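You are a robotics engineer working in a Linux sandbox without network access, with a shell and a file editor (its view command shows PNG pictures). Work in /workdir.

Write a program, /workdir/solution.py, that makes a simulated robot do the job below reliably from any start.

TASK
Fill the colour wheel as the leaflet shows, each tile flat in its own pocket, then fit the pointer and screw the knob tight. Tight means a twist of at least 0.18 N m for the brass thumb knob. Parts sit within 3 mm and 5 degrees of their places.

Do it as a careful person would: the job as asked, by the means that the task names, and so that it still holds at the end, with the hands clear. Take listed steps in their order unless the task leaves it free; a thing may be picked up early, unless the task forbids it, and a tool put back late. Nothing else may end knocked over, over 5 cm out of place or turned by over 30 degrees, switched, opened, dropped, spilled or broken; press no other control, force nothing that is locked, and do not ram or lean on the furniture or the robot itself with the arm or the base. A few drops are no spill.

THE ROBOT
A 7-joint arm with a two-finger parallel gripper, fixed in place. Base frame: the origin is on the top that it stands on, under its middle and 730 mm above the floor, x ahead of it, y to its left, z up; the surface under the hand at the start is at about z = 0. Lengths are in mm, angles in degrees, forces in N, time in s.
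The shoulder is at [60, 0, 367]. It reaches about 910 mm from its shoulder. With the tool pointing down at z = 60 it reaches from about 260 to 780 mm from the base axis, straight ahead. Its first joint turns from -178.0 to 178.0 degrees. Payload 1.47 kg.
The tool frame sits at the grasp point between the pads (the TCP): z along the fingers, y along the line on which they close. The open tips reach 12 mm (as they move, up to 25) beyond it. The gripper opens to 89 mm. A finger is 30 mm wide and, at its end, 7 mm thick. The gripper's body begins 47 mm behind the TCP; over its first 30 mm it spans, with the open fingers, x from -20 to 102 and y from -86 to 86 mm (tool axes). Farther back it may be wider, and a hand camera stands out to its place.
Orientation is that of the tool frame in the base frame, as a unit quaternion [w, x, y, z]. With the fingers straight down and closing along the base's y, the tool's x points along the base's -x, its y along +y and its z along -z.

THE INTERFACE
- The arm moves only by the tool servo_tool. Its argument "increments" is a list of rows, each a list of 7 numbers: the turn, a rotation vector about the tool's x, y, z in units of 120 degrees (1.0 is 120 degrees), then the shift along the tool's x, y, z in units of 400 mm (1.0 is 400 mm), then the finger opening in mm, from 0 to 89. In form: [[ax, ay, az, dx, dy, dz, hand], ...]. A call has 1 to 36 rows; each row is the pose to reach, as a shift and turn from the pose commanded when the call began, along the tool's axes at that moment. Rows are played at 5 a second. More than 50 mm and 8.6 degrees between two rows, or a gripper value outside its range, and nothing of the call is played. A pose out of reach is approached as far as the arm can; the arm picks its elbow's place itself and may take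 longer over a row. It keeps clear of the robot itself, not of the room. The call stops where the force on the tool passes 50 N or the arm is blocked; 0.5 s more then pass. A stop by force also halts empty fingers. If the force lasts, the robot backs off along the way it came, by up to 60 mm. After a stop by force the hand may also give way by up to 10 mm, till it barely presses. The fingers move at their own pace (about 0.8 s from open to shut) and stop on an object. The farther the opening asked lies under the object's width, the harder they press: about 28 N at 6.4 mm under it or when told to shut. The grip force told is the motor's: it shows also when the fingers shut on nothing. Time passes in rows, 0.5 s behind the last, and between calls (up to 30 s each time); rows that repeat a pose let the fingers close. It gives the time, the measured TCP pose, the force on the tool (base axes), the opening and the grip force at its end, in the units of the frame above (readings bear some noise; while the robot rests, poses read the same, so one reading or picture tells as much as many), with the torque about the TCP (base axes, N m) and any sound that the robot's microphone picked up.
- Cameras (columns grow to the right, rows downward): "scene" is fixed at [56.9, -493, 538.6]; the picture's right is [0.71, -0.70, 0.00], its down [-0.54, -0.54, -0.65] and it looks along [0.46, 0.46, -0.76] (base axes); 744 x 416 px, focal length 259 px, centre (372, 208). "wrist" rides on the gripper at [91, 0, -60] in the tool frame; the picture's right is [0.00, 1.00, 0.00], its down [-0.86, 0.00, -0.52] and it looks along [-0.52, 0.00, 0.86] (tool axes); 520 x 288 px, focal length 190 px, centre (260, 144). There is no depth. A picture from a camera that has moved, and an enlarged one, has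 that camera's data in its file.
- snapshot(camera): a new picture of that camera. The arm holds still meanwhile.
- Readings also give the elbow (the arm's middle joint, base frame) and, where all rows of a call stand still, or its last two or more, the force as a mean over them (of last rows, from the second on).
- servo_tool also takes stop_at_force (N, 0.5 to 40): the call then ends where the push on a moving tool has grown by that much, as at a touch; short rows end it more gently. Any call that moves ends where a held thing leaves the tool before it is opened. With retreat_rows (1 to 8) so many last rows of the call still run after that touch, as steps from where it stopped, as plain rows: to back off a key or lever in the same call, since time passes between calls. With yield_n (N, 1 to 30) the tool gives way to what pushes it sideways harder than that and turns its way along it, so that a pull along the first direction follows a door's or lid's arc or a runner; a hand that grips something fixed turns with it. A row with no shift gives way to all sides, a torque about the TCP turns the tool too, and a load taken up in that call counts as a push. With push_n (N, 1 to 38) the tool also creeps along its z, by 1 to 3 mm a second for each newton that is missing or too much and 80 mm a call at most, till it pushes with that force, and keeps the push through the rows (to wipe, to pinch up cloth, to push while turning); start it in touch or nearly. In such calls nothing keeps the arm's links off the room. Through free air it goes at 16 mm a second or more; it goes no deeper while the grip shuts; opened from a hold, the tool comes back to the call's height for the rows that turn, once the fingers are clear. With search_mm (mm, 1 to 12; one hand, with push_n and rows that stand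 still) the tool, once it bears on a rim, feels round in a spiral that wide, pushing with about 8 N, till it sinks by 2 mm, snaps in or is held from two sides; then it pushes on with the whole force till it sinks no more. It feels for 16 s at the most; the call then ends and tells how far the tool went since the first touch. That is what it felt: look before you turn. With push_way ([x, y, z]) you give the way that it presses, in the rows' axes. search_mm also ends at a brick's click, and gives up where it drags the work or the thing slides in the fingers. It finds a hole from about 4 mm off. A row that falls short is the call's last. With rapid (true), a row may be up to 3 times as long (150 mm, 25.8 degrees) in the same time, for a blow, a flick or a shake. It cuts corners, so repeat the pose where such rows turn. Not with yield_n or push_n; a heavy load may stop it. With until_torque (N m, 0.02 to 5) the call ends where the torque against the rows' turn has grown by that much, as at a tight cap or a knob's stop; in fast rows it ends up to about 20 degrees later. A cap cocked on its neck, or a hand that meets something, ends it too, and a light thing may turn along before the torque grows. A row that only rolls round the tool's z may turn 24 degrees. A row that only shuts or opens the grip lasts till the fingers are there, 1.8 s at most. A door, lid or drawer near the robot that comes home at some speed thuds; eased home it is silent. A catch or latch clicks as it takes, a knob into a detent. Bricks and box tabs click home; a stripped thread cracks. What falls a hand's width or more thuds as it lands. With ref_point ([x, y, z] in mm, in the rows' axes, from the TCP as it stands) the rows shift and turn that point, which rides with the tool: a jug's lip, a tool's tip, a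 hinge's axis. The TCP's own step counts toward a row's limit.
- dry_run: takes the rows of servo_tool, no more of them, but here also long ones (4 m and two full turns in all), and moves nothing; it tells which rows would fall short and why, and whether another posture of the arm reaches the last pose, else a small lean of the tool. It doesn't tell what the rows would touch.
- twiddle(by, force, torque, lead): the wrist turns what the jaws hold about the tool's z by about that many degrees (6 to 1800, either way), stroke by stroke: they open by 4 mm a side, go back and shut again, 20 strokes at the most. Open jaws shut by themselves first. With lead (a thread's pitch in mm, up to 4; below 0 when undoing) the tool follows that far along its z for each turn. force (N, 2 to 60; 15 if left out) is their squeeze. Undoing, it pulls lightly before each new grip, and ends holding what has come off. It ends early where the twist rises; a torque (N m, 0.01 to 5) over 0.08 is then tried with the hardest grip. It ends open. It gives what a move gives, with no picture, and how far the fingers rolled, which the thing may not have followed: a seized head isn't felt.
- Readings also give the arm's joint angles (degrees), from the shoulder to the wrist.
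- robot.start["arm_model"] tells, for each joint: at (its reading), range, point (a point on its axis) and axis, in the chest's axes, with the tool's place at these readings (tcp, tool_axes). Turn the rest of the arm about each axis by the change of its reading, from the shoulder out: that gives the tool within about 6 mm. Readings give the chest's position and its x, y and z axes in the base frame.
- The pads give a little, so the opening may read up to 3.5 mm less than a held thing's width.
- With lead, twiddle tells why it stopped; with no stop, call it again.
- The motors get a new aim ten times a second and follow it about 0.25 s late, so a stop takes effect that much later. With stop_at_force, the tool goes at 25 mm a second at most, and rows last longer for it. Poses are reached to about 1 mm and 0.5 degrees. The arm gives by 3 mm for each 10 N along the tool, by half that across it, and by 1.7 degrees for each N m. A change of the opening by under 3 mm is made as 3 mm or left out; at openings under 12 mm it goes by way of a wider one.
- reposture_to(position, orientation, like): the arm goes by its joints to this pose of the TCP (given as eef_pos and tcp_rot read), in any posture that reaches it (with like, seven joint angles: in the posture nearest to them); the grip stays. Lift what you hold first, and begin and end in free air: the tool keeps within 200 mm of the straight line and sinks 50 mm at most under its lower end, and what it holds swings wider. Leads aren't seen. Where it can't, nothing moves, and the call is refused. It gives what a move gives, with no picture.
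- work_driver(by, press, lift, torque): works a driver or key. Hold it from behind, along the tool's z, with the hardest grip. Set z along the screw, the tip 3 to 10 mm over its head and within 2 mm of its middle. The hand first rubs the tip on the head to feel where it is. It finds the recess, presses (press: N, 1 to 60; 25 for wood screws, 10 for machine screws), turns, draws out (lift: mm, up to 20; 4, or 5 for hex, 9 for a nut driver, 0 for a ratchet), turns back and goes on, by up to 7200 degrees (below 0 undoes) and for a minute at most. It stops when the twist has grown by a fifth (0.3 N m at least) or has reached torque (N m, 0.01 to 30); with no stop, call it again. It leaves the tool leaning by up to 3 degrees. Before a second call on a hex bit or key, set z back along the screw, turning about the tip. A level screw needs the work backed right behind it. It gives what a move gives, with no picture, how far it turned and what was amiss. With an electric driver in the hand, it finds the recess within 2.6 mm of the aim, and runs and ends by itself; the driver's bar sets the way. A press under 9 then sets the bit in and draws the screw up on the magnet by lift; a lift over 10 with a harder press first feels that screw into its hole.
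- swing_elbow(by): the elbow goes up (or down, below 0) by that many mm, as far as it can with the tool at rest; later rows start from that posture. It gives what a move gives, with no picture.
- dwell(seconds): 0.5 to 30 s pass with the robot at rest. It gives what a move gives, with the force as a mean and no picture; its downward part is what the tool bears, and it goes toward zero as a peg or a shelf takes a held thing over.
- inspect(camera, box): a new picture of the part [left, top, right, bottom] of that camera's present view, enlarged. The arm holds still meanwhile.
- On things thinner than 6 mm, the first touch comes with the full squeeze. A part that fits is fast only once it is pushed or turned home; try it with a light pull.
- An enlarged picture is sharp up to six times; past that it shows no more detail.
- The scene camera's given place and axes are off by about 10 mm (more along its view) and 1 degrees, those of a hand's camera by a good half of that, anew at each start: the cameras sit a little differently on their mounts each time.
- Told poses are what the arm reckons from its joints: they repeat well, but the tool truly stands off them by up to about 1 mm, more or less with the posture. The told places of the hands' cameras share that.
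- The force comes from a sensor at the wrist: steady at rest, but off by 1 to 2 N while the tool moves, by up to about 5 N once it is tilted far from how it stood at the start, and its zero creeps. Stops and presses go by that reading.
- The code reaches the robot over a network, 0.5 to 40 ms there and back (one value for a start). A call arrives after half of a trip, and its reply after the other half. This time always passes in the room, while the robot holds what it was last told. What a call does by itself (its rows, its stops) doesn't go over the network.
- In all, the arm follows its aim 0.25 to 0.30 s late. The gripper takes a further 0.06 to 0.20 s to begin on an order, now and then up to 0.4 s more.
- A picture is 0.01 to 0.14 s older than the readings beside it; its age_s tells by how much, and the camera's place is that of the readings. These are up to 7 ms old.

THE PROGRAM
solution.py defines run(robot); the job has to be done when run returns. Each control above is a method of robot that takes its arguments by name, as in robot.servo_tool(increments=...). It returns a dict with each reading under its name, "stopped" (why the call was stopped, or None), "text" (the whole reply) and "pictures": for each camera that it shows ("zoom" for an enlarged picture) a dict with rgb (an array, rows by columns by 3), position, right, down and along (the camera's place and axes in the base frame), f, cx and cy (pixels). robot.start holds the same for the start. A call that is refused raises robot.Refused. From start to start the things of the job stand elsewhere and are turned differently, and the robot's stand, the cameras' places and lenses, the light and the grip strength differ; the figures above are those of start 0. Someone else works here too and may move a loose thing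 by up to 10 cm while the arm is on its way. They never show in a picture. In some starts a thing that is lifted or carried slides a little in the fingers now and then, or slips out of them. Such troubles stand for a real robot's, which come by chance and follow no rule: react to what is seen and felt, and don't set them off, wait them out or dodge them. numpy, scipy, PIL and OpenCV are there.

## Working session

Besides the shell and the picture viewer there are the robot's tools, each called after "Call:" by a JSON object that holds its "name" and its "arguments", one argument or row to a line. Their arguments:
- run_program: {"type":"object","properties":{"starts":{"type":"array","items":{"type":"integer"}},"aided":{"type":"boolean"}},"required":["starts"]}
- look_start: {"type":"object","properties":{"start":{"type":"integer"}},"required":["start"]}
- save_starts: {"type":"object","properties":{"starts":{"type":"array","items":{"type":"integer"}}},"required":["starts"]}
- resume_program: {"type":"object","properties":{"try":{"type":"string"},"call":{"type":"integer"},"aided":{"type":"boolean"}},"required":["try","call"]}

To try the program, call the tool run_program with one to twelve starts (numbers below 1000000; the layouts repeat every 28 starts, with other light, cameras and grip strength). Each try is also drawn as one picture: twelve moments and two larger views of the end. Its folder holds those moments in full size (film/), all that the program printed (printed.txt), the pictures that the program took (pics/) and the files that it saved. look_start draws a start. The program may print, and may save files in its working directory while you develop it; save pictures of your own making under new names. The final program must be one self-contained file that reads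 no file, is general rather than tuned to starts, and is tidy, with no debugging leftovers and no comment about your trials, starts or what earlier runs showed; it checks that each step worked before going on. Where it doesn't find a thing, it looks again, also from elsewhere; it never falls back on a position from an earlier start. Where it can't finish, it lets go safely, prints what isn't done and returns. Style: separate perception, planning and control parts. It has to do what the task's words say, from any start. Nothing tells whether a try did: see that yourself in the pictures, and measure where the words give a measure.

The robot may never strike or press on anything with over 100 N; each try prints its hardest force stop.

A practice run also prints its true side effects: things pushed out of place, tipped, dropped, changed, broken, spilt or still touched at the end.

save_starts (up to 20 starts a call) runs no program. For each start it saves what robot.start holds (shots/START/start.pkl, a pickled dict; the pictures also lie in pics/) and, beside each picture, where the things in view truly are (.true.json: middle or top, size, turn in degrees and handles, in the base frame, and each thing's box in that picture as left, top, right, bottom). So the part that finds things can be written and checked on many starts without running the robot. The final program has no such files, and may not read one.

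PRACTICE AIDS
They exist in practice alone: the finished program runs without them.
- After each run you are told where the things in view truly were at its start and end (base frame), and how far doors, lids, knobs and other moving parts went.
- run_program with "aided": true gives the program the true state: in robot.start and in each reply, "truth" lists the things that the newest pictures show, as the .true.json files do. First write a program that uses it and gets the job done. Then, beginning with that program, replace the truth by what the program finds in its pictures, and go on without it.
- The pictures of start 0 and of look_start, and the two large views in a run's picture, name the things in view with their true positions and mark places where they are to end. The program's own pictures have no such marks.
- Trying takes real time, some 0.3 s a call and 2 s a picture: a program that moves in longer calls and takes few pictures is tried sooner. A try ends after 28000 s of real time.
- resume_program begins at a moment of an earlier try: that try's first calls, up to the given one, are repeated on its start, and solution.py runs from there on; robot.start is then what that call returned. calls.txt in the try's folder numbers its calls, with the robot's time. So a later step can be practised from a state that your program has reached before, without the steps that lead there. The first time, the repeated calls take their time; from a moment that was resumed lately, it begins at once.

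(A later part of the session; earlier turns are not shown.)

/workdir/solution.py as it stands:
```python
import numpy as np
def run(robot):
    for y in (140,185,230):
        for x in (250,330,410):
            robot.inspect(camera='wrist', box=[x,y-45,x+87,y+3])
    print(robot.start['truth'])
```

View /workdir/dev/leaf.png

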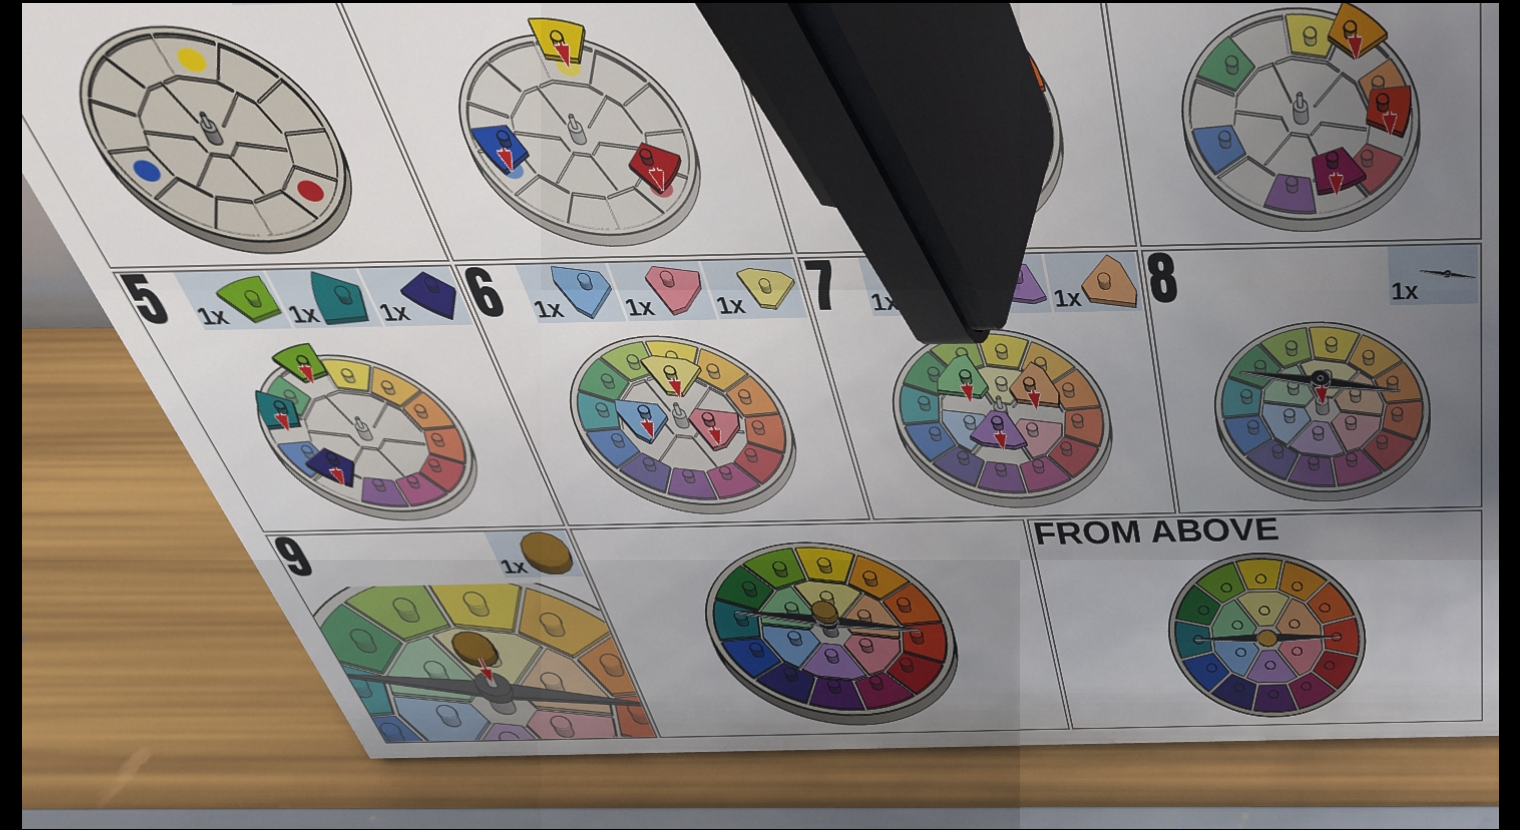

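```bash
cd /workdir
cat > dev/xlib.py <<'E'
import numpy as np, pickle, time
from scipy.spatial.transform import Rotation as Rot
def q2R(q): return Rot.from_quat([q[1],q[2],q[3],q[0]]).as_matrix()
def Rz(a): return Rot.from_euler('z',a,degrees=True).as_matrix()
def Ry(a): return Rot.from_euler('y',a,degrees=True).as_matrix()
def Rx(a): return Rot.from_euler('x',a,degrees=True).as_matrix()
def down(yaw,tilt=0,roll=0):
    # yaw: azimuth of the tool's x (camera side)
    return Rz(yaw)@np.diag([1,-1,-1.])@Ry(tilt)@Rx(roll)
class X:
    def __init__(s,robot):
        s.r=robot; s.log=[]; s.upd(robot.start); s.hand=s.last['opening']
    def upd(s,r):
        s.last=r; s.p=np.array(r['eef_pos']); s.R=q2R(r['tcp_rot']); s.q=np.array(r['joint angles'])
        return r
    def rows(s,p,R,hand=None,step=45,turn=8,hold=1):
        if hand is not None: s.hand=hand
        d=s.R.T@(np.array(p,float)-s.p); w=Rot.from_matrix(s.R.T@R).as_rotvec(degrees=True)
        n=int(max(1,np.ceil(np.linalg.norm(d)/step),np.ceil(np.linalg.norm(w)/turn)))
        rows=[[*map(float,w*k/n/120),*map(float,d*k/n/400),float(s.hand)] for k in range(1,n+1)]
        return rows+[rows[-1]]*hold
    def go(s,p,R,hand=None,step=45,turn=8,hold=1,**kw):
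        r=s.upd(s.r.servo_tool(increments=s.rows(p,R,hand,step,turn,hold),**kw))
        e=np.degrees(Rot.from_matrix(s.R.T@R).magnitude())
        print('go',np.round(p,1),'err',np.round(s.p-p,1),round(e,2),'q',s.q,'F',r['wrist_force'],'op',r['opening'],r['stopped'] or '')
        return r
    def cam(s):
        if not hasattr(s,'mount'):
            st=s.r.start; c=st['pictures']['wrist']; R=q2R(st['tcp_rot'])
            s.mount=(R.T@(c['position']-st['eef_pos']),R.T@np.array([c['right'],c['down'],c['along']]).T)
        return s.p+s.R@s.mount[0], s.R@s.mount[1]
    def zoom(s,P,size,tag=''):
        c,Rc=s.cam(); v=Rc.T@(np.array(P)-c); u=260+190.4*v[0]/v[2]; w=144+190.4*v[1]/v[2]
        h=max(24,min(144,190.4*size/2/v[2])); wd=h*520/288
        u=np.clip(u,wd,520-wd); w=np.clip(w,h,288-h)
        r=s.r.inspect(camera='wrist',box=[int(u-wd),int(w-h),int(u+wd),int(w+h)])
        s.log.append(dict(tag=tag,pic=r['pictures']['zoom'],p=s.p,R=s.R,q=s.q,op=s.last['opening']))
    def snap(s,cam='wrist',tag=''):
        r=s.r.snapshot(camera=cam)
        s.log.append(dict(tag=tag,pic=r['pictures'][cam],p=s.p,R=s.R,q=s.q,op=s.last['opening']))
    def szoom(s,P,size,tag=''):
        c=s.r.start['pictures']['scene']; Rc=np.array([c['right'],c['down'],c['along']]).T
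        v=Rc.T@(np.array(P)-c['position']); u=372+c['f']*v[0]/v[2]; w=208+c['f']*v[1]/v[2]
        h=max(35,min(208,c['f']*size/2/v[2])); wd=h*744/416
        u=np.clip(u,wd,744-wd); w=np.clip(w,h,416-h)
        r=s.r.inspect(camera='scene',box=[int(u-wd),int(w-h),int(u+wd),int(w+h)])
        s.log.append(dict(tag=tag,pic=r['pictures']['zoom'],p=s.p,R=s.R,q=s.q,op=s.last['opening']))
    def save(s): pickle.dump(s.log,open('log.pkl','wb'))
E
cat dev/xlib.py - > solution.py <<'E'
def run(robot):
    x=X(robot); C=np.array([310,255,30.])
    t=time.time()
    for yaw,tilt,z,d in [(180,0,260,20),(235,0,260,20),(290,0,260,20),(340,0,260,20),(260,0,200,0),(180,0,150,0),(120,0,260,20),(180,20,220,-60)]:
        R=down(yaw,tilt)
        p=C+Rz(yaw)@[d,0,0]; p[2]=z
        x.go(p,R)
        x.zoom(C,300,'wheel')
        x.zoom([310,255,65],70,'post')
    # tile close-ups
    for P in ([271,450,22],[350,450,22]):
        for yaw in (180,270):
            x.go(np.array(P)+Rz(yaw)@[-40,0,90],down(yaw))
            x.zoom(P,90,'tile')
    for yaw in (180,250):
        P=np.array([440,530,25])
        x.go(P+Rz(yaw)@[-20,0,140],down(yaw))
        x.zoom(P,140,'pointer')
    x.szoom(x.p+[0,0,80],350,'hand')
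    print(time.time()-t)
    x.save()
E
```

```text
(no output)
```

Call:
{"name": "run_program", "arguments": {
  "starts": [3],
  "aided": true
}}

```text
start 3: the program ran to its end; ended at 23 s after 37 calls; force stops 0; side effects: none; picture: runs/006_start3/film.png
truly, at the start (base frame, mm): colour wheel base middle [310.0, 255.0, 51.0], turned -90.0 degrees; yellow tile middle [117.0, 301.0, 20.0], turned -152.0 degrees; yellow orange tile middle [390.0, -28.0, 25.0], turned -65.0 degrees; orange tile middle [105.0, 525.0, 13.0], turned 36.0 degrees; red orange tile middle [355.0, 640.0, 25.0], turned -90.0 degrees; red tile middle [271.0, 450.0, 25.0], turned -88.0 degrees; red violet tile middle [271.0, 62.0, 25.0], turned -76.0 degrees; violet tile middle [214.0, 681.0, 25.0], turned 99.0 degrees; blue violet tile middle [393.0, 718.0, 19.0], turned -173.0 degrees; blue tile middle [271.0, 590.0, 25.0], turned -107.0 degrees; blue green tile middle [432.0, -196.0, 21.0], turned 8.0 degrees; green tile middle [188.0, -131.0, 25.0], turned -99.0 degrees; yellow green tile middle [283.0, -164.0, 25.0], turned -66.0 degrees; yellow tint tile middle [477.0, -24.0, 25.0], turned -73.0 degrees; orange tint tile middle [350.0, 450.0, 25.0], turned -103.0 degrees; red tint tile middle [184.0, -35.0, 25.0], turned -90.0 degrees
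truly, at the end (base frame, mm): colour wheel base middle [310.0, 255.0, 51.0], turned -90.0 degrees; yellow tile middle [117.0, 301.0, 20.0], turned -152.0 degrees; yellow orange tile middle [390.0, -28.0, 25.0], turned -65.0 degrees; orange tile middle [105.0, 525.0, 13.0], turned 36.0 degrees; red orange tile middle [355.0, 640.0, 25.0], turned -90.0 degrees; red tile middle [271.0, 450.0, 25.0], turned -88.0 degrees; red violet tile middle [271.0, 62.0, 25.0], turned -76.0 degrees; violet tile middle [214.0, 681.0, 25.0], turned 99.0 degrees; blue violet tile middle [393.0, 718.0, 19.0], turned -173.0 degrees; blue tile middle [271.0, 590.0, 25.0], turned -107.0 degrees; green tile middle [188.0, -131.0, 25.0], turned -99.0 degrees; yellow green tile middle [283.0, -164.0, 25.0], turned -66.0 degrees; yellow tint tile middle [477.0, -24.0, 25.0], turned -73.0 degrees; orange tint tile middle [350.0, 450.0, 25.0], turned -103.0 degrees; red tint tile middle [184.0, -35.0, 25.0], turned -90.0 degrees; violet tint tile middle [350.0, 545.0, 25.0], turned -91.0 degrees
go [290. 255. 260.] err [-0.1  0.3  0.4] 0.11 q [ 106.   -33.8  -55.   146.3  -32.2   59.2 -106. ] F [0.0, 0.4, 0.0] op 88.8 
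go [298.5 238.6 260. ] err [ 0.1  0.2 -0.5] 0.26 q [ 112.1  -45.1  -61.7  146.3  -42.7   66.3 -155.4] F [-0.5, 0.6, 0.0] op 88.8 
go [316.8 236.2 260. ] err [-4.8  0.6  0.7] 8.72 q [ 152.2 -115.7  -54.   138.6  -81.2  132.7 -175.5] F [-0.4, 0.2, -0.2] op 88.8 
go [328.8 248.2 260. ] err [-17.3 -11.6   2.1] 58.81 q [ 152.3 -115.3  -53.9  138.5  -80.9  132.7 -175.2] F [0.0, 0.1, -0.3] op 88.8 
go [310. 255. 200.] err [-0.4  0.2 -0.5] 0.36 q [ 143.5 -111.3  -69.7  142.3  -88.   119.  -158. ] F [-0.5, 0.6, -0.4] op 88.8 
go [310. 255. 150.] err [0.7 0.2 0. ] 0.26 q [135.9 -95.7 -83.4 144.3 -88.   98.6 -79.9] F [-0.4, 0.2, 0.0] op 88.8 
go [300.  272.3 260. ] err [ 0.5 -0.2  0.7] 0.19 q [142.1 -85.5 -67.  137.6 -69.6 101.7 -17.2] F [-0.3, -0.4, -0.1] op 88.8 
go [370. 255. 220.] err [-0.6  0.1 -0.9] 0.44 q [143.8 -96.1 -74.2 118.  -66.7 108.9 -92.4] F [-0.4, 0.3, 0.1] op 88.8 
go [311. 450. 112.] err [ 1.   0.4 -0.8] 0.54 q [175.4 -93.9 -88.9 111.3 -93.5  92.9 -73.2] F [0.0, 0.0, 0.0] op 88.8 
go [271. 490. 112.] err [ 39.2 -39.   -1. ] 86.22 q [175.5 -90.4 -91.  111.5 -91.1  89.7 -76.9] F [-0.1, 0.2, 0.1] op 88.8 
go [390. 450. 112.] err [1.2 0.2 0. ] 0.58 q [174.5 -90.7 -90.7 101.2 -90.6  89.  -84.2] F [-0.3, 0.3, -0.1] op 88.8 
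go [350. 490. 112.] err [ 36.6 -36.3  -0.4] 80.25 q [175.2 -90.3 -91.  101.  -90.3  88.7 -93.6] F [-0.5, 0.2, -0.1] op 88.8 
go [460. 530. 165.] err [-71.5 -76.1 -52.2] 9.76 q [175.3 -90.2 -90.9 100.7 -90.2  88.7 -93.8] F [-0.4, 0.2, 0.0] op 88.8 
go [446.8 548.8 165. ] err [-57.  -95.4 -52.5] 60.25 q [175.2 -90.2 -91.  100.6 -90.2  88.7 -93.9] F [-0.5, 0.5, 0.1] op 88.8 
30.961830377578735
```

```bash
cd /workdir; cat > dev/mt.py <<'E'
import sys,cv2,numpy as np,glob
# mt.py out cols files...
out=sys.argv[1];cols=int(sys.argv[2]);fs=sys.argv[3:]
ims=[]
for f in fs:
    im=cv2.imread(f)
    if im.shape[1]!=520: im=cv2.resize(im,(520,288),interpolation=cv2.INTER_AREA)
    cv2.putText(im,f.split('/')[-1][:-4],(3,14),0,0.45,(255,0,255),1);ims.append(im)
while len(ims)%cols: ims.append(np.zeros_like(ims[0]))
cv2.imwrite(out,np.vstack([np.hstack(ims[i:i+cols]) for i in range(0,len(ims),cols)]))
E
ls runs/006_start3 runs/006_start3/pics | tr '\n' ' '; python3 dev/mt.py dev/a.png 3 $(ls runs/006_start3/pics/*zoom.png | head -12);  python3 dev/mt.py dev/b.png 3 $(ls runs/006_start3/pics/*zoom.png | tail -11)
```

```text
runs/006_start3: calls.txt film film.png log.pkl pics printed.txt solution.py  runs/006_start3/pics: 000_scene.json 000_scene.png 000_wrist.json 000_wrist.png 002_zoom.json 002_zoom.png 003_zoom.json 003_zoom.png 005_zoom.json 005_zoom.png 006_zoom.json 006_zoom.png 009_zoom.json 009_zoom.png 010_zoom.json 010_zoom.png 012_zoom.json 012_zoom.png 013_zoom.json 013_zoom.png 015_zoom.json 015_zoom.png 016_zoom.json 016_zoom.png 019_zoom.json 019_zoom.png 020_zoom.json 020_zoom.png 022_zoom.json 022_zoom.png 023_zoom.json 023_zoom.png 025_zoom.json 025_zoom.png 026_zoom.json 026_zoom.png 029_zoom.json 029_zoom.png 031_zoom.json 031_zoom.png 033_zoom.json 033_zoom.png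 035_zoom.json 035_zoom.png 037_zoom.json 037_zoom.png 039_zoom.json 039_zoom.png 040_zoom.json 040_zoom.png 
```

View /workdir/dev/a.png

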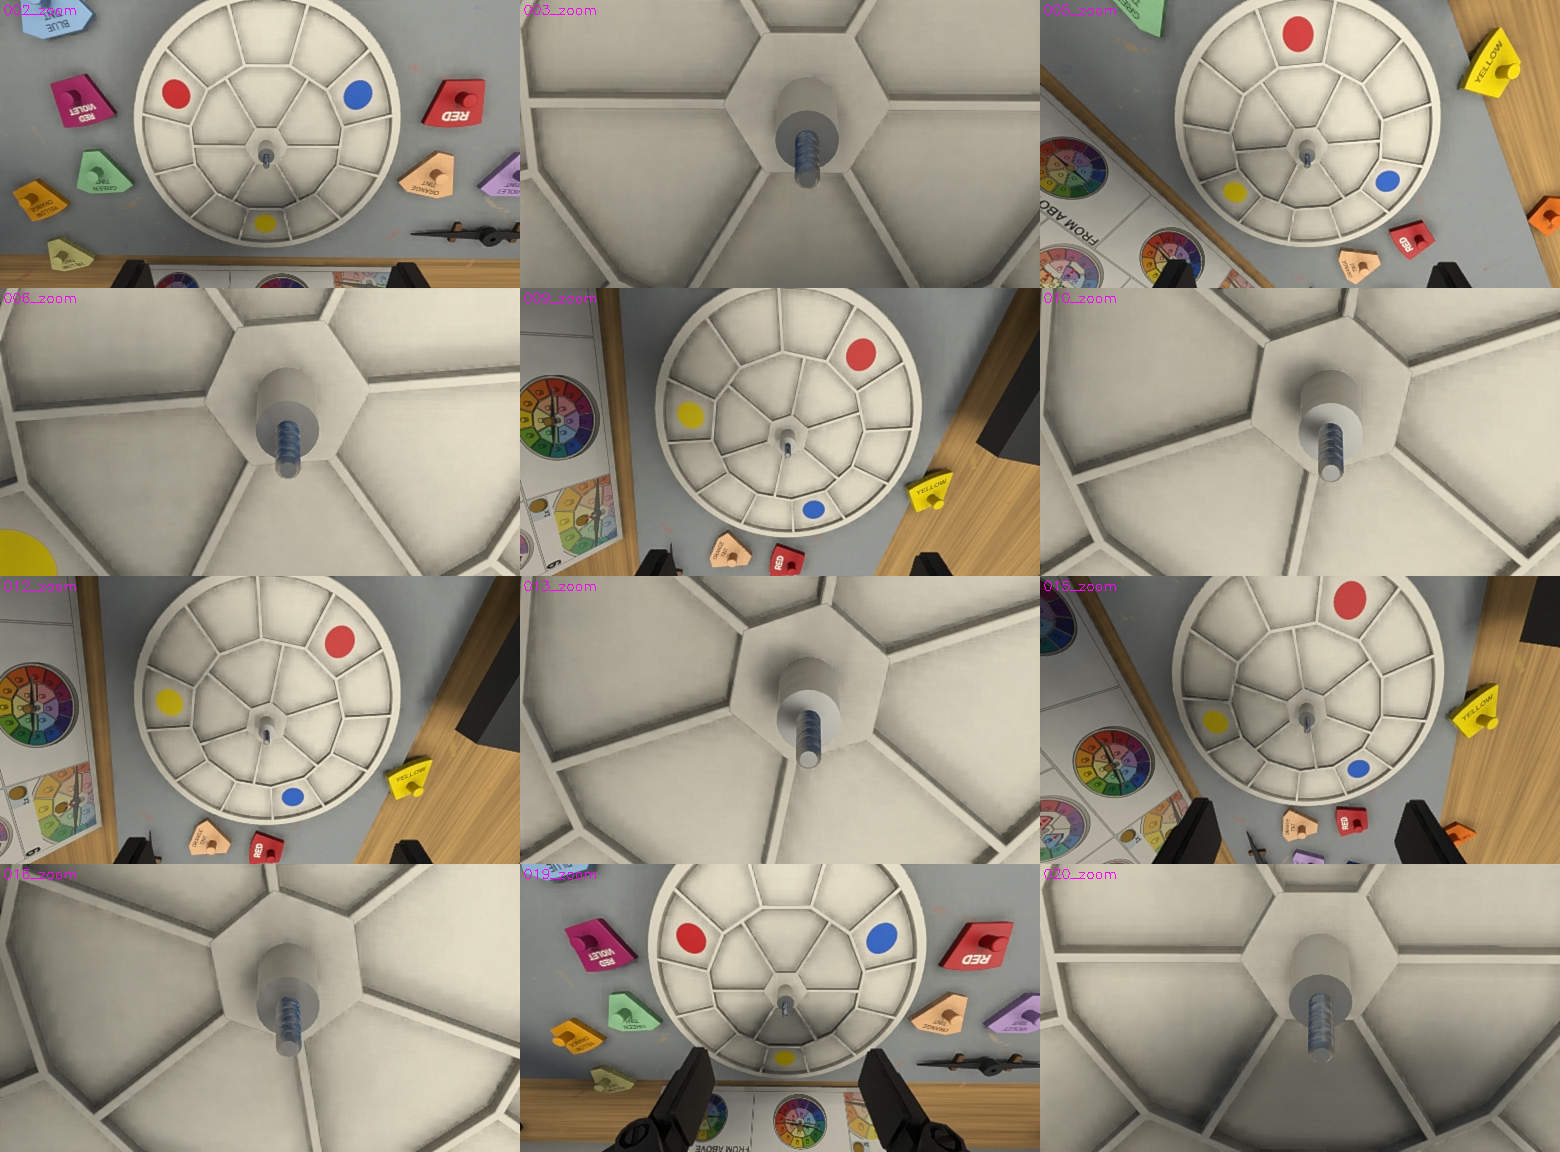

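View /workdir/dev/b.png

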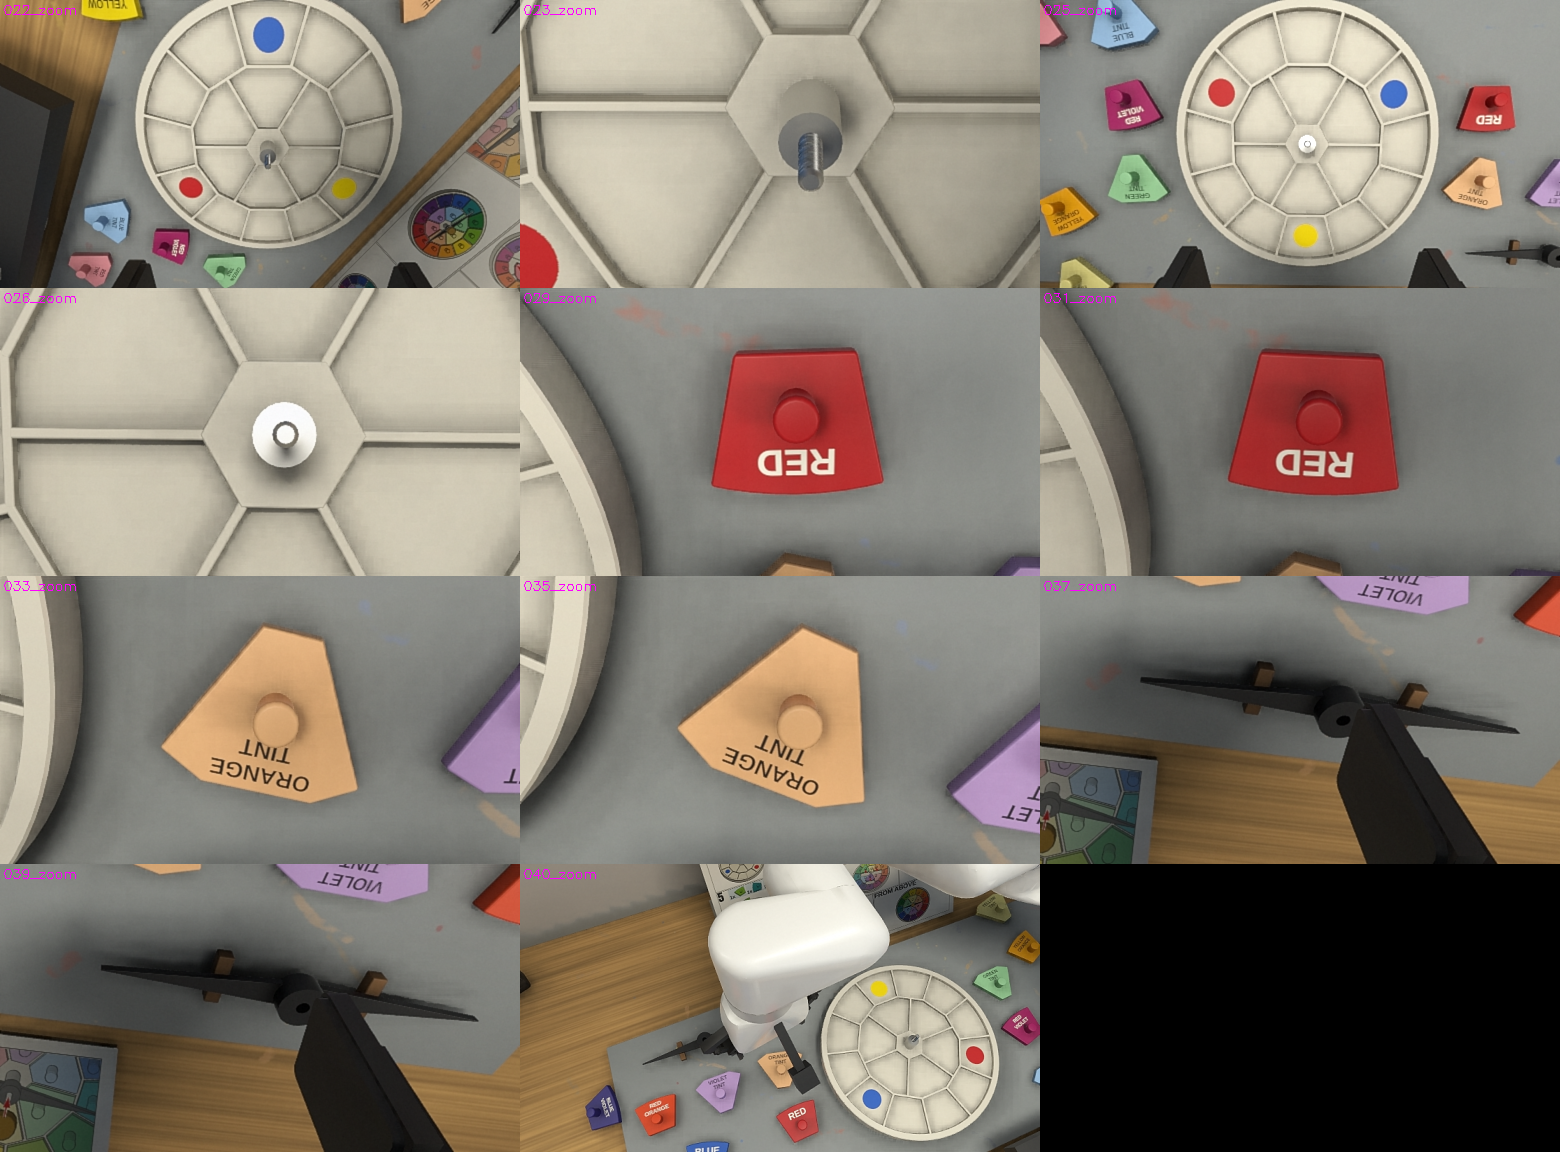

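```bash
cd /workdir; cat > dev/kin0.py <<'E'
import pickle,numpy as np,json
from scipy.spatial.transform import Rotation as Rot
np.set_printoptions(precision=3,suppress=True,linewidth=150)
for s in (0,1,3):
    m=pickle.load(open(f'shots/{s}/start.pkl','rb'))['arm_model']
    P=np.array(m['point']);A=np.array(m['axis']);A/=np.linalg.norm(A,axis=1)[:,None]
    tcp=np.array(m['tcp']);T=np.array(m['tool_axes']).T
    for i in range(7):
        R=Rot.from_rotvec(A[i]*np.radians(-m['at'][i])).as_matrix()
        P[i+1:]=(P[i+1:]-P[i])@R.T+P[i];A[i+1:]=A[i+1:]@R.T;tcp=R@(tcp-P[i])+P[i];T=R@T
    print(np.hstack([P,A]),tcp,T.T,sep='\n')
rows=[]
for s in range(28):
    d={}
    for c in ('scene','wrist'):
        for t in json.load(open(f'shots/{s}/pics/000_{c}.true.json'))['things']: d[t['name']]=t
    for n,t in d.items():
        x,y,z=t['centre'];rows.append((np.hypot(x-60,y),s,n,x,y,z,t['yaw'],t['tilt']))
rows.sort()
for r in rows[:32]: print(np.round(r[0]),*r[1:])
print()
for r in rows[-14:]: print(np.round(r[0]),*r[1:])
print(sorted(set(r[2] for r in rows)))
print(np.unique([r[7] for r in rows],return_counts=True))
print('az',np.round(np.sort([np.degrees(np.arctan2(r[4],r[3]-60)) for r in rows])[[0,1,2,3,-4,-3,-2,-1]]))
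E
python3 dev/kin0.py
```

```text
[[ 60.      0.      0.      0.      0.      1.   ]
 [ 60.      0.      0.      0.      1.      0.   ]
 [ 59.973   0.006 293.041   0.     -0.      1.   ]
 [112.52   -0.035 293.031   0.      1.      0.   ]
 [ 35.083   0.027 635.53    0.     -0.      1.   ]
 [ 35.083   0.027 635.53    0.      1.      0.   ]
 [-40.923  -0.027 732.481   0.     -0.      1.   ]]
[-40.938  -0.057 882.281]
[[-1.  0.  0.]
 [-0. -1. -0.]
 [ 0. -0.  1.]]
[[ 60.      0.      0.      0.      0.      1.   ]
 [ 60.      0.      0.     -0.      1.      0.   ]
 [ 60.027  -0.034 292.989  -0.     -0.      1.   ]
 [112.572  -0.05  292.988  -0.      1.     -0.   ]
 [ 35.06    0.048 635.478   0.      0.      1.   ]
 [ 35.06    0.048 635.478   0.      1.     -0.   ]
 [-40.952   0.046 732.386  -0.      0.      1.   ]]
[-40.964   0.065 882.187]
[[-1. -0. -0.]
 [ 0. -1.  0.]
 [-0.  0.  1.]]
[[ 60.      0.      0.      0.      0.      1.   ]
 [ 60.      0.      0.     -0.      1.      0.   ]
 [ 60.052  -0.013 293.059   0.      0.      1.   ]
 [112.477  -0.041 293.039  -0.      1.      0.   ]
 [ 34.984   0.002 635.6    -0.     -0.      1.   ]
 [ 34.984   0.002 635.6    -0.      1.      0.   ]
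 [-41.035  -0.082 732.593  -0.     -0.      1.   ]]
[-41.11   -0.113 882.393]
[[-1. -0. -0.]
 [ 0. -1. -0.]
 [-0. -0.  1.]]
124.0 21 red tint tile 180.0 -32.0 25.0 -89.0 0
126.0 20 yellow tile 180.0 37.0 25.0 67.0 0
128.0 16 red tint tile 183.0 -35.0 25.0 -90.0 0
128.0 25 red tint tile 183.0 -35.0 25.0 -90.0 0
128.0 5 red tint tile 187.0 -18.0 25.0 -90.0 0
129.0 3 red tint tile 184.0 -35.0 25.0 -90.0 0
129.0 6 red tint tile 184.0 -35.0 25.0 -90.0 0
129.0 10 red tint tile 184.0 -35.0 25.0 -90.0 0
129.0 12 red tint tile 184.0 -35.0 25.0 -90.0 0
129.0 19 red tint tile 184.0 -35.0 25.0 -90.0 0
129.0 23 red tint tile 184.0 -35.0 25.0 -90.0 0
129.0 24 red tint tile 184.0 -35.0 25.0 -90.0 0
141.0 4 red tint tile 190.0 -55.0 25.0 -89.0 0
143.0 9 red tint tile 176.0 -84.0 25.0 -135.0 0
143.0 13 red tint tile 176.0 -84.0 25.0 -135.0 0
143.0 18 red tint tile 176.0 -84.0 25.0 -135.0 0
143.0 27 red tint tile 176.0 -84.0 25.0 -135.0 0
160.0 0 red tint tile 105.0 -154.0 25.0 -135.0 0
160.0 26 red tint tile 105.0 -154.0 25.0 -135.0 0
161.0 14 red tint tile 108.0 -154.0 25.0 -135.0 0
161.0 2 red tint tile 105.0 -155.0 25.0 -135.0 0
161.0 7 red tint tile 105.0 -155.0 25.0 -135.0 0
161.0 22 red tint tile 105.0 -155.0 25.0 -135.0 0
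163.0 9 green tile 111.0 -155.0 25.0 -145.0 0
163.0 13 green tile 111.0 -155.0 25.0 -145.0 0
163.0 18 green tile 111.0 -155.0 25.0 -145.0 0
163.0 27 green tile 111.0 -155.0 25.0 -145.0 0
174.0 5 green tile 191.0 -114.0 25.0 -100.0 0
179.0 21 green tile 185.0 -128.0 25.0 -99.0 0
183.0 3 green tile 188.0 -131.0 25.0 -99.0 0
183.0 6 green tile 188.0 -131.0 25.0 -99.0 0
183.0 10 green tile 188.0 -131.0 25.0 -99.0 0

786.0 13 red orange tile 784.0 305.0 25.0 -57.0 0
787.0 19 red orange tile 412.0 704.0 22.0 -21.0 21
791.0 3 blue violet tile 393.0 718.0 19.0 -173.0 16
795.0 4 blue violet tile 363.0 735.0 13.0 21.0 0
800.0 23 red orange tile 377.0 734.0 13.0 -87.0 0
800.0 16 red orange tile 418.0 715.0 19.0 -93.0 15
801.0 20 blue green tile 283.0 -769.0 25.0 117.0 0
802.0 15 violet tint tile 793.0 326.0 13.0 123.0 0
802.0 18 red orange tile 801.0 308.0 25.0 140.0 0
816.0 13 blue violet tile 772.0 398.0 13.0 47.0 0
819.0 9 red orange tile 812.0 325.0 22.0 59.0 26
826.0 20 yellow green tile 404.0 -751.0 25.0 60.0 0
831.0 27 red orange tile 806.0 367.0 13.0 13.0 0
846.0 27 orange tint tile 858.0 282.0 21.0 138.0 22
['blue green tile', 'blue tile', 'blue violet tile', 'colour wheel base', 'green tile', 'orange tile', 'orange tint tile', 'red orange tile', 'red tile', 'red tint tile', 'red violet tile', 'violet tile', 'violet tint tile', 'yellow green tile', 'yellow orange tile', 'yellow tile', 'yellow tint tile']
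(array([ 0, 13, 14, 15, 16, 17, 18, 19, 20, 21, 22, 23, 24, 26, 29]), array([394,   3,   2,   5,   8,   4,   5,   5,   4,   6,   3,   2,   2,   4,   1]))
az [-103. -102.  -97.  -95.   87.   87.   87.   87.]
```

```bash
cd /workdir; cat > dev/rect.py <<'E'
import pickle,numpy as np,cv2
def rect(pic,C,half,res,z,pose=None):
    c,Rc=pose if pose else (pic['position'],np.array([pic['right'],pic['down'],pic['along']]).T)
    g=np.arange(-half,half,res)
    X,Y=np.meshgrid(C[0]+g,C[1]-g)
    v=(np.stack([X,Y,np.full_like(X,z)],-1)-c)@Rc
    u=pic['cx']+pic['f']*v[...,0]/v[...,2]-.5;w=pic['cy']+pic['f']*v[...,1]/v[...,2]-.5
    return cv2.remap(pic['rgb'],u.astype('f4'),w.astype('f4'),cv2.INTER_CUBIC)
if __name__=='__main__':
    L=pickle.load(open('runs/006_start3/log.pkl','rb'))
    a=rect(L[14]['pic'],[310,255],150,0.3,30)
    for k in range(0,1000,100):
        cv2.line(a,(k,495),(k,505),(255,0,0));cv2.line(a,(495,k),(505,k),(255,0,0))
    cv2.imwrite('dev/a.png',a[...,::-1])
E
python3 dev/rect.py
```

```text
(no output)
```

View /workdir/dev/a.png

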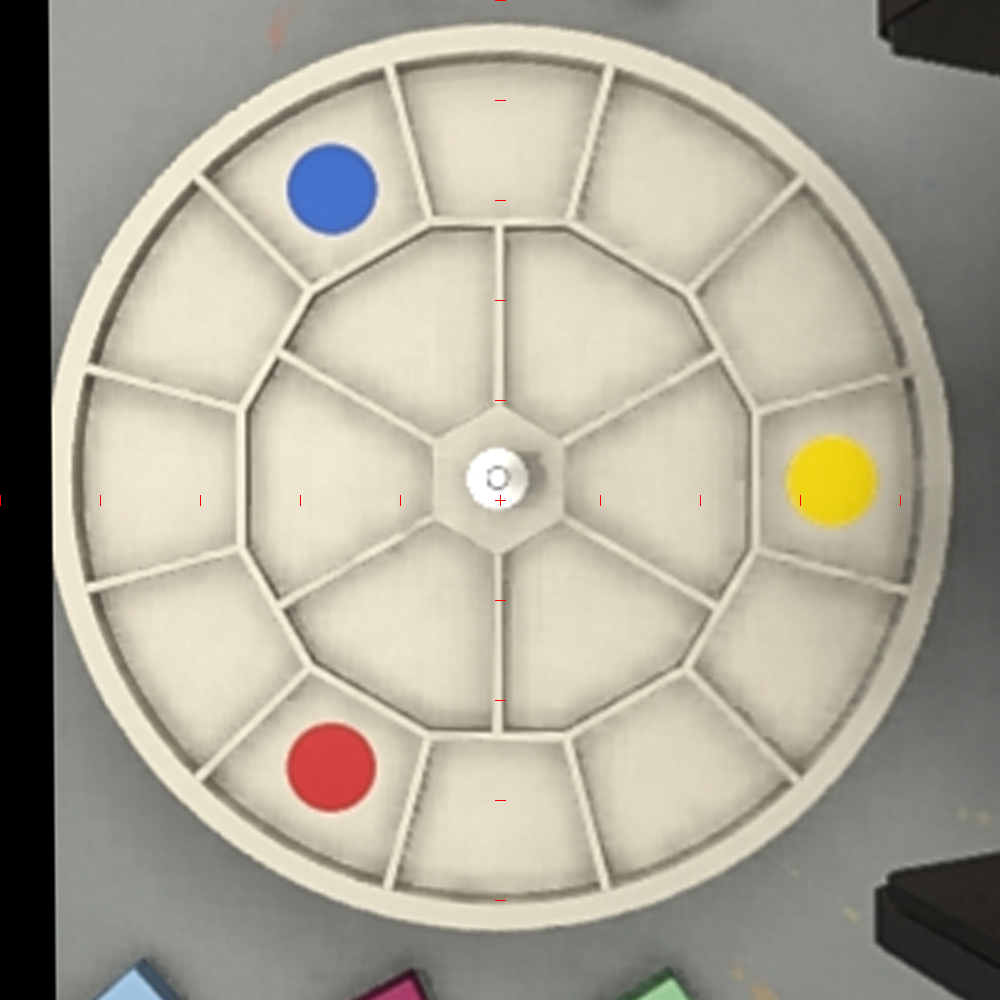

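```bash
cd /workdir; cat > dev/ef.py <<'E'
import pickle,numpy as np,cv2
from scipy.spatial.transform import Rotation as Rot
from scipy.optimize import least_squares
np.set_printoptions(precision=2,suppress=True,linewidth=150)
def Rz(a): return Rot.from_euler('z',a,degrees=True).as_matrix()
def rv(v): return Rot.from_rotvec(v,degrees=True).as_matrix()
def campose(pic,m):
    Rc=np.array([pic['right'],pic['down'],pic['along']]).T
    return pic['position']+Rc@m[:3], Rc@rv(m[3:6])
def proj(pic,m,P):
    c,Rc=campose(pic,m); v=(P-c)@Rc
    return np.stack([pic['cx']+pic['f']*v[:,0]/v[:,2]-.5,pic['cy']+pic['f']*v[:,1]/v[:,2]-.5],1)
def seg(a,b,n,inset=0.1):
    a=np.array(a,float);b=np.array(b,float);t=np.linspace(inset,1-inset,n)[:,None]
    return np.hstack([a+(b-a)*t,np.tile((b-a)/np.linalg.norm(b-a),(n,1))])
def arc(r,a0,a1,z,n,c=(0,0)):
    a=np.radians(np.linspace(a0,a1,n));s=np.sign(a1-a0)
    return np.stack([c[0]+r*np.cos(a),c[1]+r*np.sin(a),z+0*a,-s*np.sin(a),s*np.cos(a),0*a],1)
def xf(E,R,t=0): return np.hstack([E[:,:3]@R.T+t,E[:,3:]@R.T])
def measure(pic,m,E,rng,pol=None,thr=4):
    uv=proj(pic,m,E[:,:3]);t=proj(pic,m,E[:,:3]+E[:,3:]*.1)-uv;t/=np.linalg.norm(t,axis=1)[:,None]
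    n=np.stack([-t[:,1],t[:,0]],1)
    s=np.arange(-rng-1,rng+1.01,.5);im=pic['rgb'].astype('f4');prof=0
    for k in (-1.5,0,1.5):
        q=uv[:,None]+n[:,None]*s[None,:,None]+k*t[:,None]
        prof=prof+cv2.remap(im,q[...,0].astype('f4'),q[...,1].astype('f4'),cv2.INTER_CUBIC,borderMode=cv2.BORDER_REPLICATE)/3
    g=prof[:,2:]-prof[:,:-2];s=s[1:-1]
    g=np.linalg.norm(g,axis=2)/1.73 if pol is None else g.mean(2)*pol
    k=np.argmax((g*np.exp(-.5*(s/rng)**2))[:,1:-1],1)+1;i=np.arange(len(k))
    a,b,c=g[i,k-1],g[i,k],g[i,k+1]
    d=s[k]+.5*np.clip(.5*(a-c)/np.minimum(a-2*b+c,-1e-6),-1,1)
    H,W=im.shape[:2]
    ok=(b>thr)&(b>=a)&(b>=c)&(uv[:,0]>3)&(uv[:,0]<W-4)&(uv[:,1]>3)&(uv[:,1]<H-4)
    return uv+n*d[:,None],n,ok
def draw(pic,m,E,sc=2,col=(0,255,0),im=None):
    if im is None: im=cv2.resize(pic['rgb'][...,::-1],None,fx=sc,fy=sc,interpolation=cv2.INTER_CUBIC)
    for u in (proj(pic,m,E[:,:3])+.5)*sc-.5:
        if abs(u).max()<1e4: cv2.circle(im,(int(u[0]*16),int(u[1]*16)),12,col,-1,cv2.LINE_AA,4)
    return im
def fit(pics,model,x,free,ranges,pol=None,prior=None):
    """model(x,i)->(mount, E)"""
    x=dict(x)
    for rng in ranges:
        M=[measure(p,*model(x,i),rng if np.isscalar(rng) else rng[i],pol) for i,p in enumerate(pics)]
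        def res(v):
            y={**x,**dict(zip(free,v))};r=[]
            for i,p in enumerate(pics):
                m,E=model(y,i);q,n,ok=M[i]
                r.append(((proj(p,m,E[:,:3])-q)*n).sum(1)[ok])
            if prior: r.append(prior(y))
            return np.concatenate(r)
        s=least_squares(res,[x[k] for k in free],loss='soft_l1',f_scale=.4)
        x.update(zip(free,s.x))
    print('n',len(s.fun),'med',np.median(abs(s.fun)).round(3))
    return x
def show(x): print({k:round(float(v),2) for k,v in x.items()})
E
cat > dev/g1.py <<'E'
import sys;sys.path.insert(0,'dev')
from ef import *
L=pickle.load(open('runs/006_start3/log.pkl','rb'))
def wheel(x):
    z=x['z'];E=[arc(x['Ro'],0,357,z,120)];h=x['h']
    for k in range(12):
        e=[arc(x['Ri'],12,-12,z,6)]
        for s in (1,-1):
            w=xf(seg((80,-s*h,z),(125,-s*h,z),6) if s<0 else seg((125,-s*h,z),(80,-s*h,z),6),Rz(15*s))
            e.append(xf(w,np.eye(3))*[1,1,1,-1,-1,-1])
        e.append(seg((x['a']+x['h2'],-19,z),(x['a']+x['h2'],19,z),6))
        e.append(seg((x['a']-x['h2'],19,z),(x['a']-x['h2'],-19,z),6))
        E.append(xf(np.vstack(e),Rz(30*k)))
    for k in range(6):
        e=[seg((x['hex'],-10,z),(x['hex'],10,z),5)]
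        e.append(xf(seg((25,-x['h3'],z),(74,-x['h3'],z),8),Rz(30)))
        e.append(xf(seg((74,x['h3'],z),(25,x['h3'],z),8),Rz(30)))
        E.append(xf(np.vstack(e),Rz(60*k)))
    return xf(np.vstack(E),Rz(x['yaw']),np.array([x['x'],x['y'],0]))
x=dict(z=30,Ro=135,Ri=126,h=1.2,h2=1.2,h3=1.2,a=76.5,hex=19.5,yaw=0,x=310,y=255,m0=5.5,m1=0,m2=0,m3=0,m4=0,m5=0)
x['m0']=-5.5
pics=[l['pic'] for l in L[:16:2]]
mm=lambda x:np.array([x[f'm{i}'] for i in range(6)])
for sg in (1,-1):
    x['m0']=sg*5.5
    print(sg,[measure(p,mm(x),wheel(x),3,-1)[2].mean().round(2) for p in pics],[measure(p,mm(x),wheel(x),3,1)[2].mean().round(2) for p in pics])
x['m0']=-5.5
rim=lambda x,i:(mm(x),wheel(x)[:120])
x=fit(pics,rim,x,['m0','m1','m2','m3','m4'],[8,6,4,3],pol=-1,prior=lambda y:mm(y)/[5,5,5,.5,.5,.5]);show(x)
mod=lambda x,i:(mm(x),wheel(x))
x=fit(pics,mod,x,['m0','m1','m2','m3','m4','m5','yaw','x','y'],[3,2,2],pol=-1);show(x)
x=fit(pics,mod,x,['m0','m1','m2','m3','m4','m5','yaw','x','y','z','Ri','h','h2','h3','a','hex'],[2,1.5,1.5],pol=-1);show(x)
pickle.dump(x,open('dev/x1.pkl','wb'))
for i,p in enumerate(pics):
    y=fit([p],mod,x,['x','y','z','yaw'],[2,1.5],pol=-1);print([round(y[k]-x[k],2) for k in ['x','y','z','yaw']])
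cv2.imwrite('dev/a.png',np.vstack([draw(L[i]['pic'],mm(x),wheel(x)) for i in (2,3)]))
E
python3 dev/g1.py
```

```text
1 [np.float64(0.43), np.float64(0.36), np.float64(0.35), np.float64(0.36), np.float64(0.37), np.float64(0.44), np.float64(0.43), np.float64(0.43)] [np.float64(0.36), np.float64(0.38), np.float64(0.37), np.float64(0.37), np.float64(0.4), np.float64(0.39), np.float64(0.36), np.float64(0.43)]
-1 [np.float64(0.85), np.float64(0.83), np.float64(0.83), np.float64(0.79), np.float64(0.76), np.float64(0.78), np.float64(0.82), np.float64(0.89)] [np.float64(0.84), np.float64(0.83), np.float64(0.81), np.float64(0.85), np.float64(0.8), np.float64(0.78), np.float64(0.82), np.float64(0.86)]
n 767 med 0.435
{'z': 30.0, 'Ro': 135.0, 'Ri': 126.0, 'h': 1.2, 'h2': 1.2, 'h3': 1.2, 'a': 76.5, 'hex': 19.5, 'yaw': 0.0, 'x': 310.0, 'y': 255.0, 'm0': -5.33, 'm1': -2.27, 'm2': 1.08, 'm3': 0.09, 'm4': -0.21, 'm5': 0.0}
n 4091 med 0.23
{'z': 30.0, 'Ro': 135.0, 'Ri': 126.0, 'h': 1.2, 'h2': 1.2, 'h3': 1.2, 'a': 76.5, 'hex': 19.5, 'yaw': 0.88, 'x': 310.17, 'y': 255.8, 'm0': -3.97, 'm1': -2.29, 'm2': 1.61, 'm3': 0.06, 'm4': -0.11, 'm5': -1.09}
n 4186 med 0.167
{'z': 38.97, 'Ro': 135.0, 'Ri': 126.99, 'h': 1.21, 'h2': 1.22, 'h3': 1.15, 'a': 76.61, 'hex': 19.6, 'yaw': 0.79, 'x': 310.19, 'y': 255.78, 'm0': -3.96, 'm1': 2.43, 'm2': -6.58, 'm3': 0.06, 'm4': -0.13, 'm5': -1.01}
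n 559 med 0.083
[np.float64(-0.05), np.float64(-0.35), np.float64(-0.33), np.float64(-0.02)]
n 563 med 0.074
[np.float64(-0.32), np.float64(-0.24), np.float64(-0.16), np.float64(-0.0)]
n 566 med 0.075
[np.float64(0.23), np.float64(-0.05), np.float64(0.01), np.float64(0.01)]
n 560 med 0.071
[np.float64(-0.1), np.float64(0.33), np.float64(-0.03), np.float64(0.01)]
n 538 med 0.087
[np.float64(0.0), np.float64(0.11), np.float64(0.44), np.float64(0.04)]
n 516 med 0.093
[np.float64(-0.18), np.float64(0.09), np.float64(0.14), np.float64(0.03)]
n 560 med 0.086
[np.float64(0.5), np.float64(-0.08), np.float64(-0.45), np.float64(-0.02)]
n 547 med 0.095
[np.float64(-0.02), np.float64(-0.01), np.float64(-0.24), np.float64(-0.02)]
```

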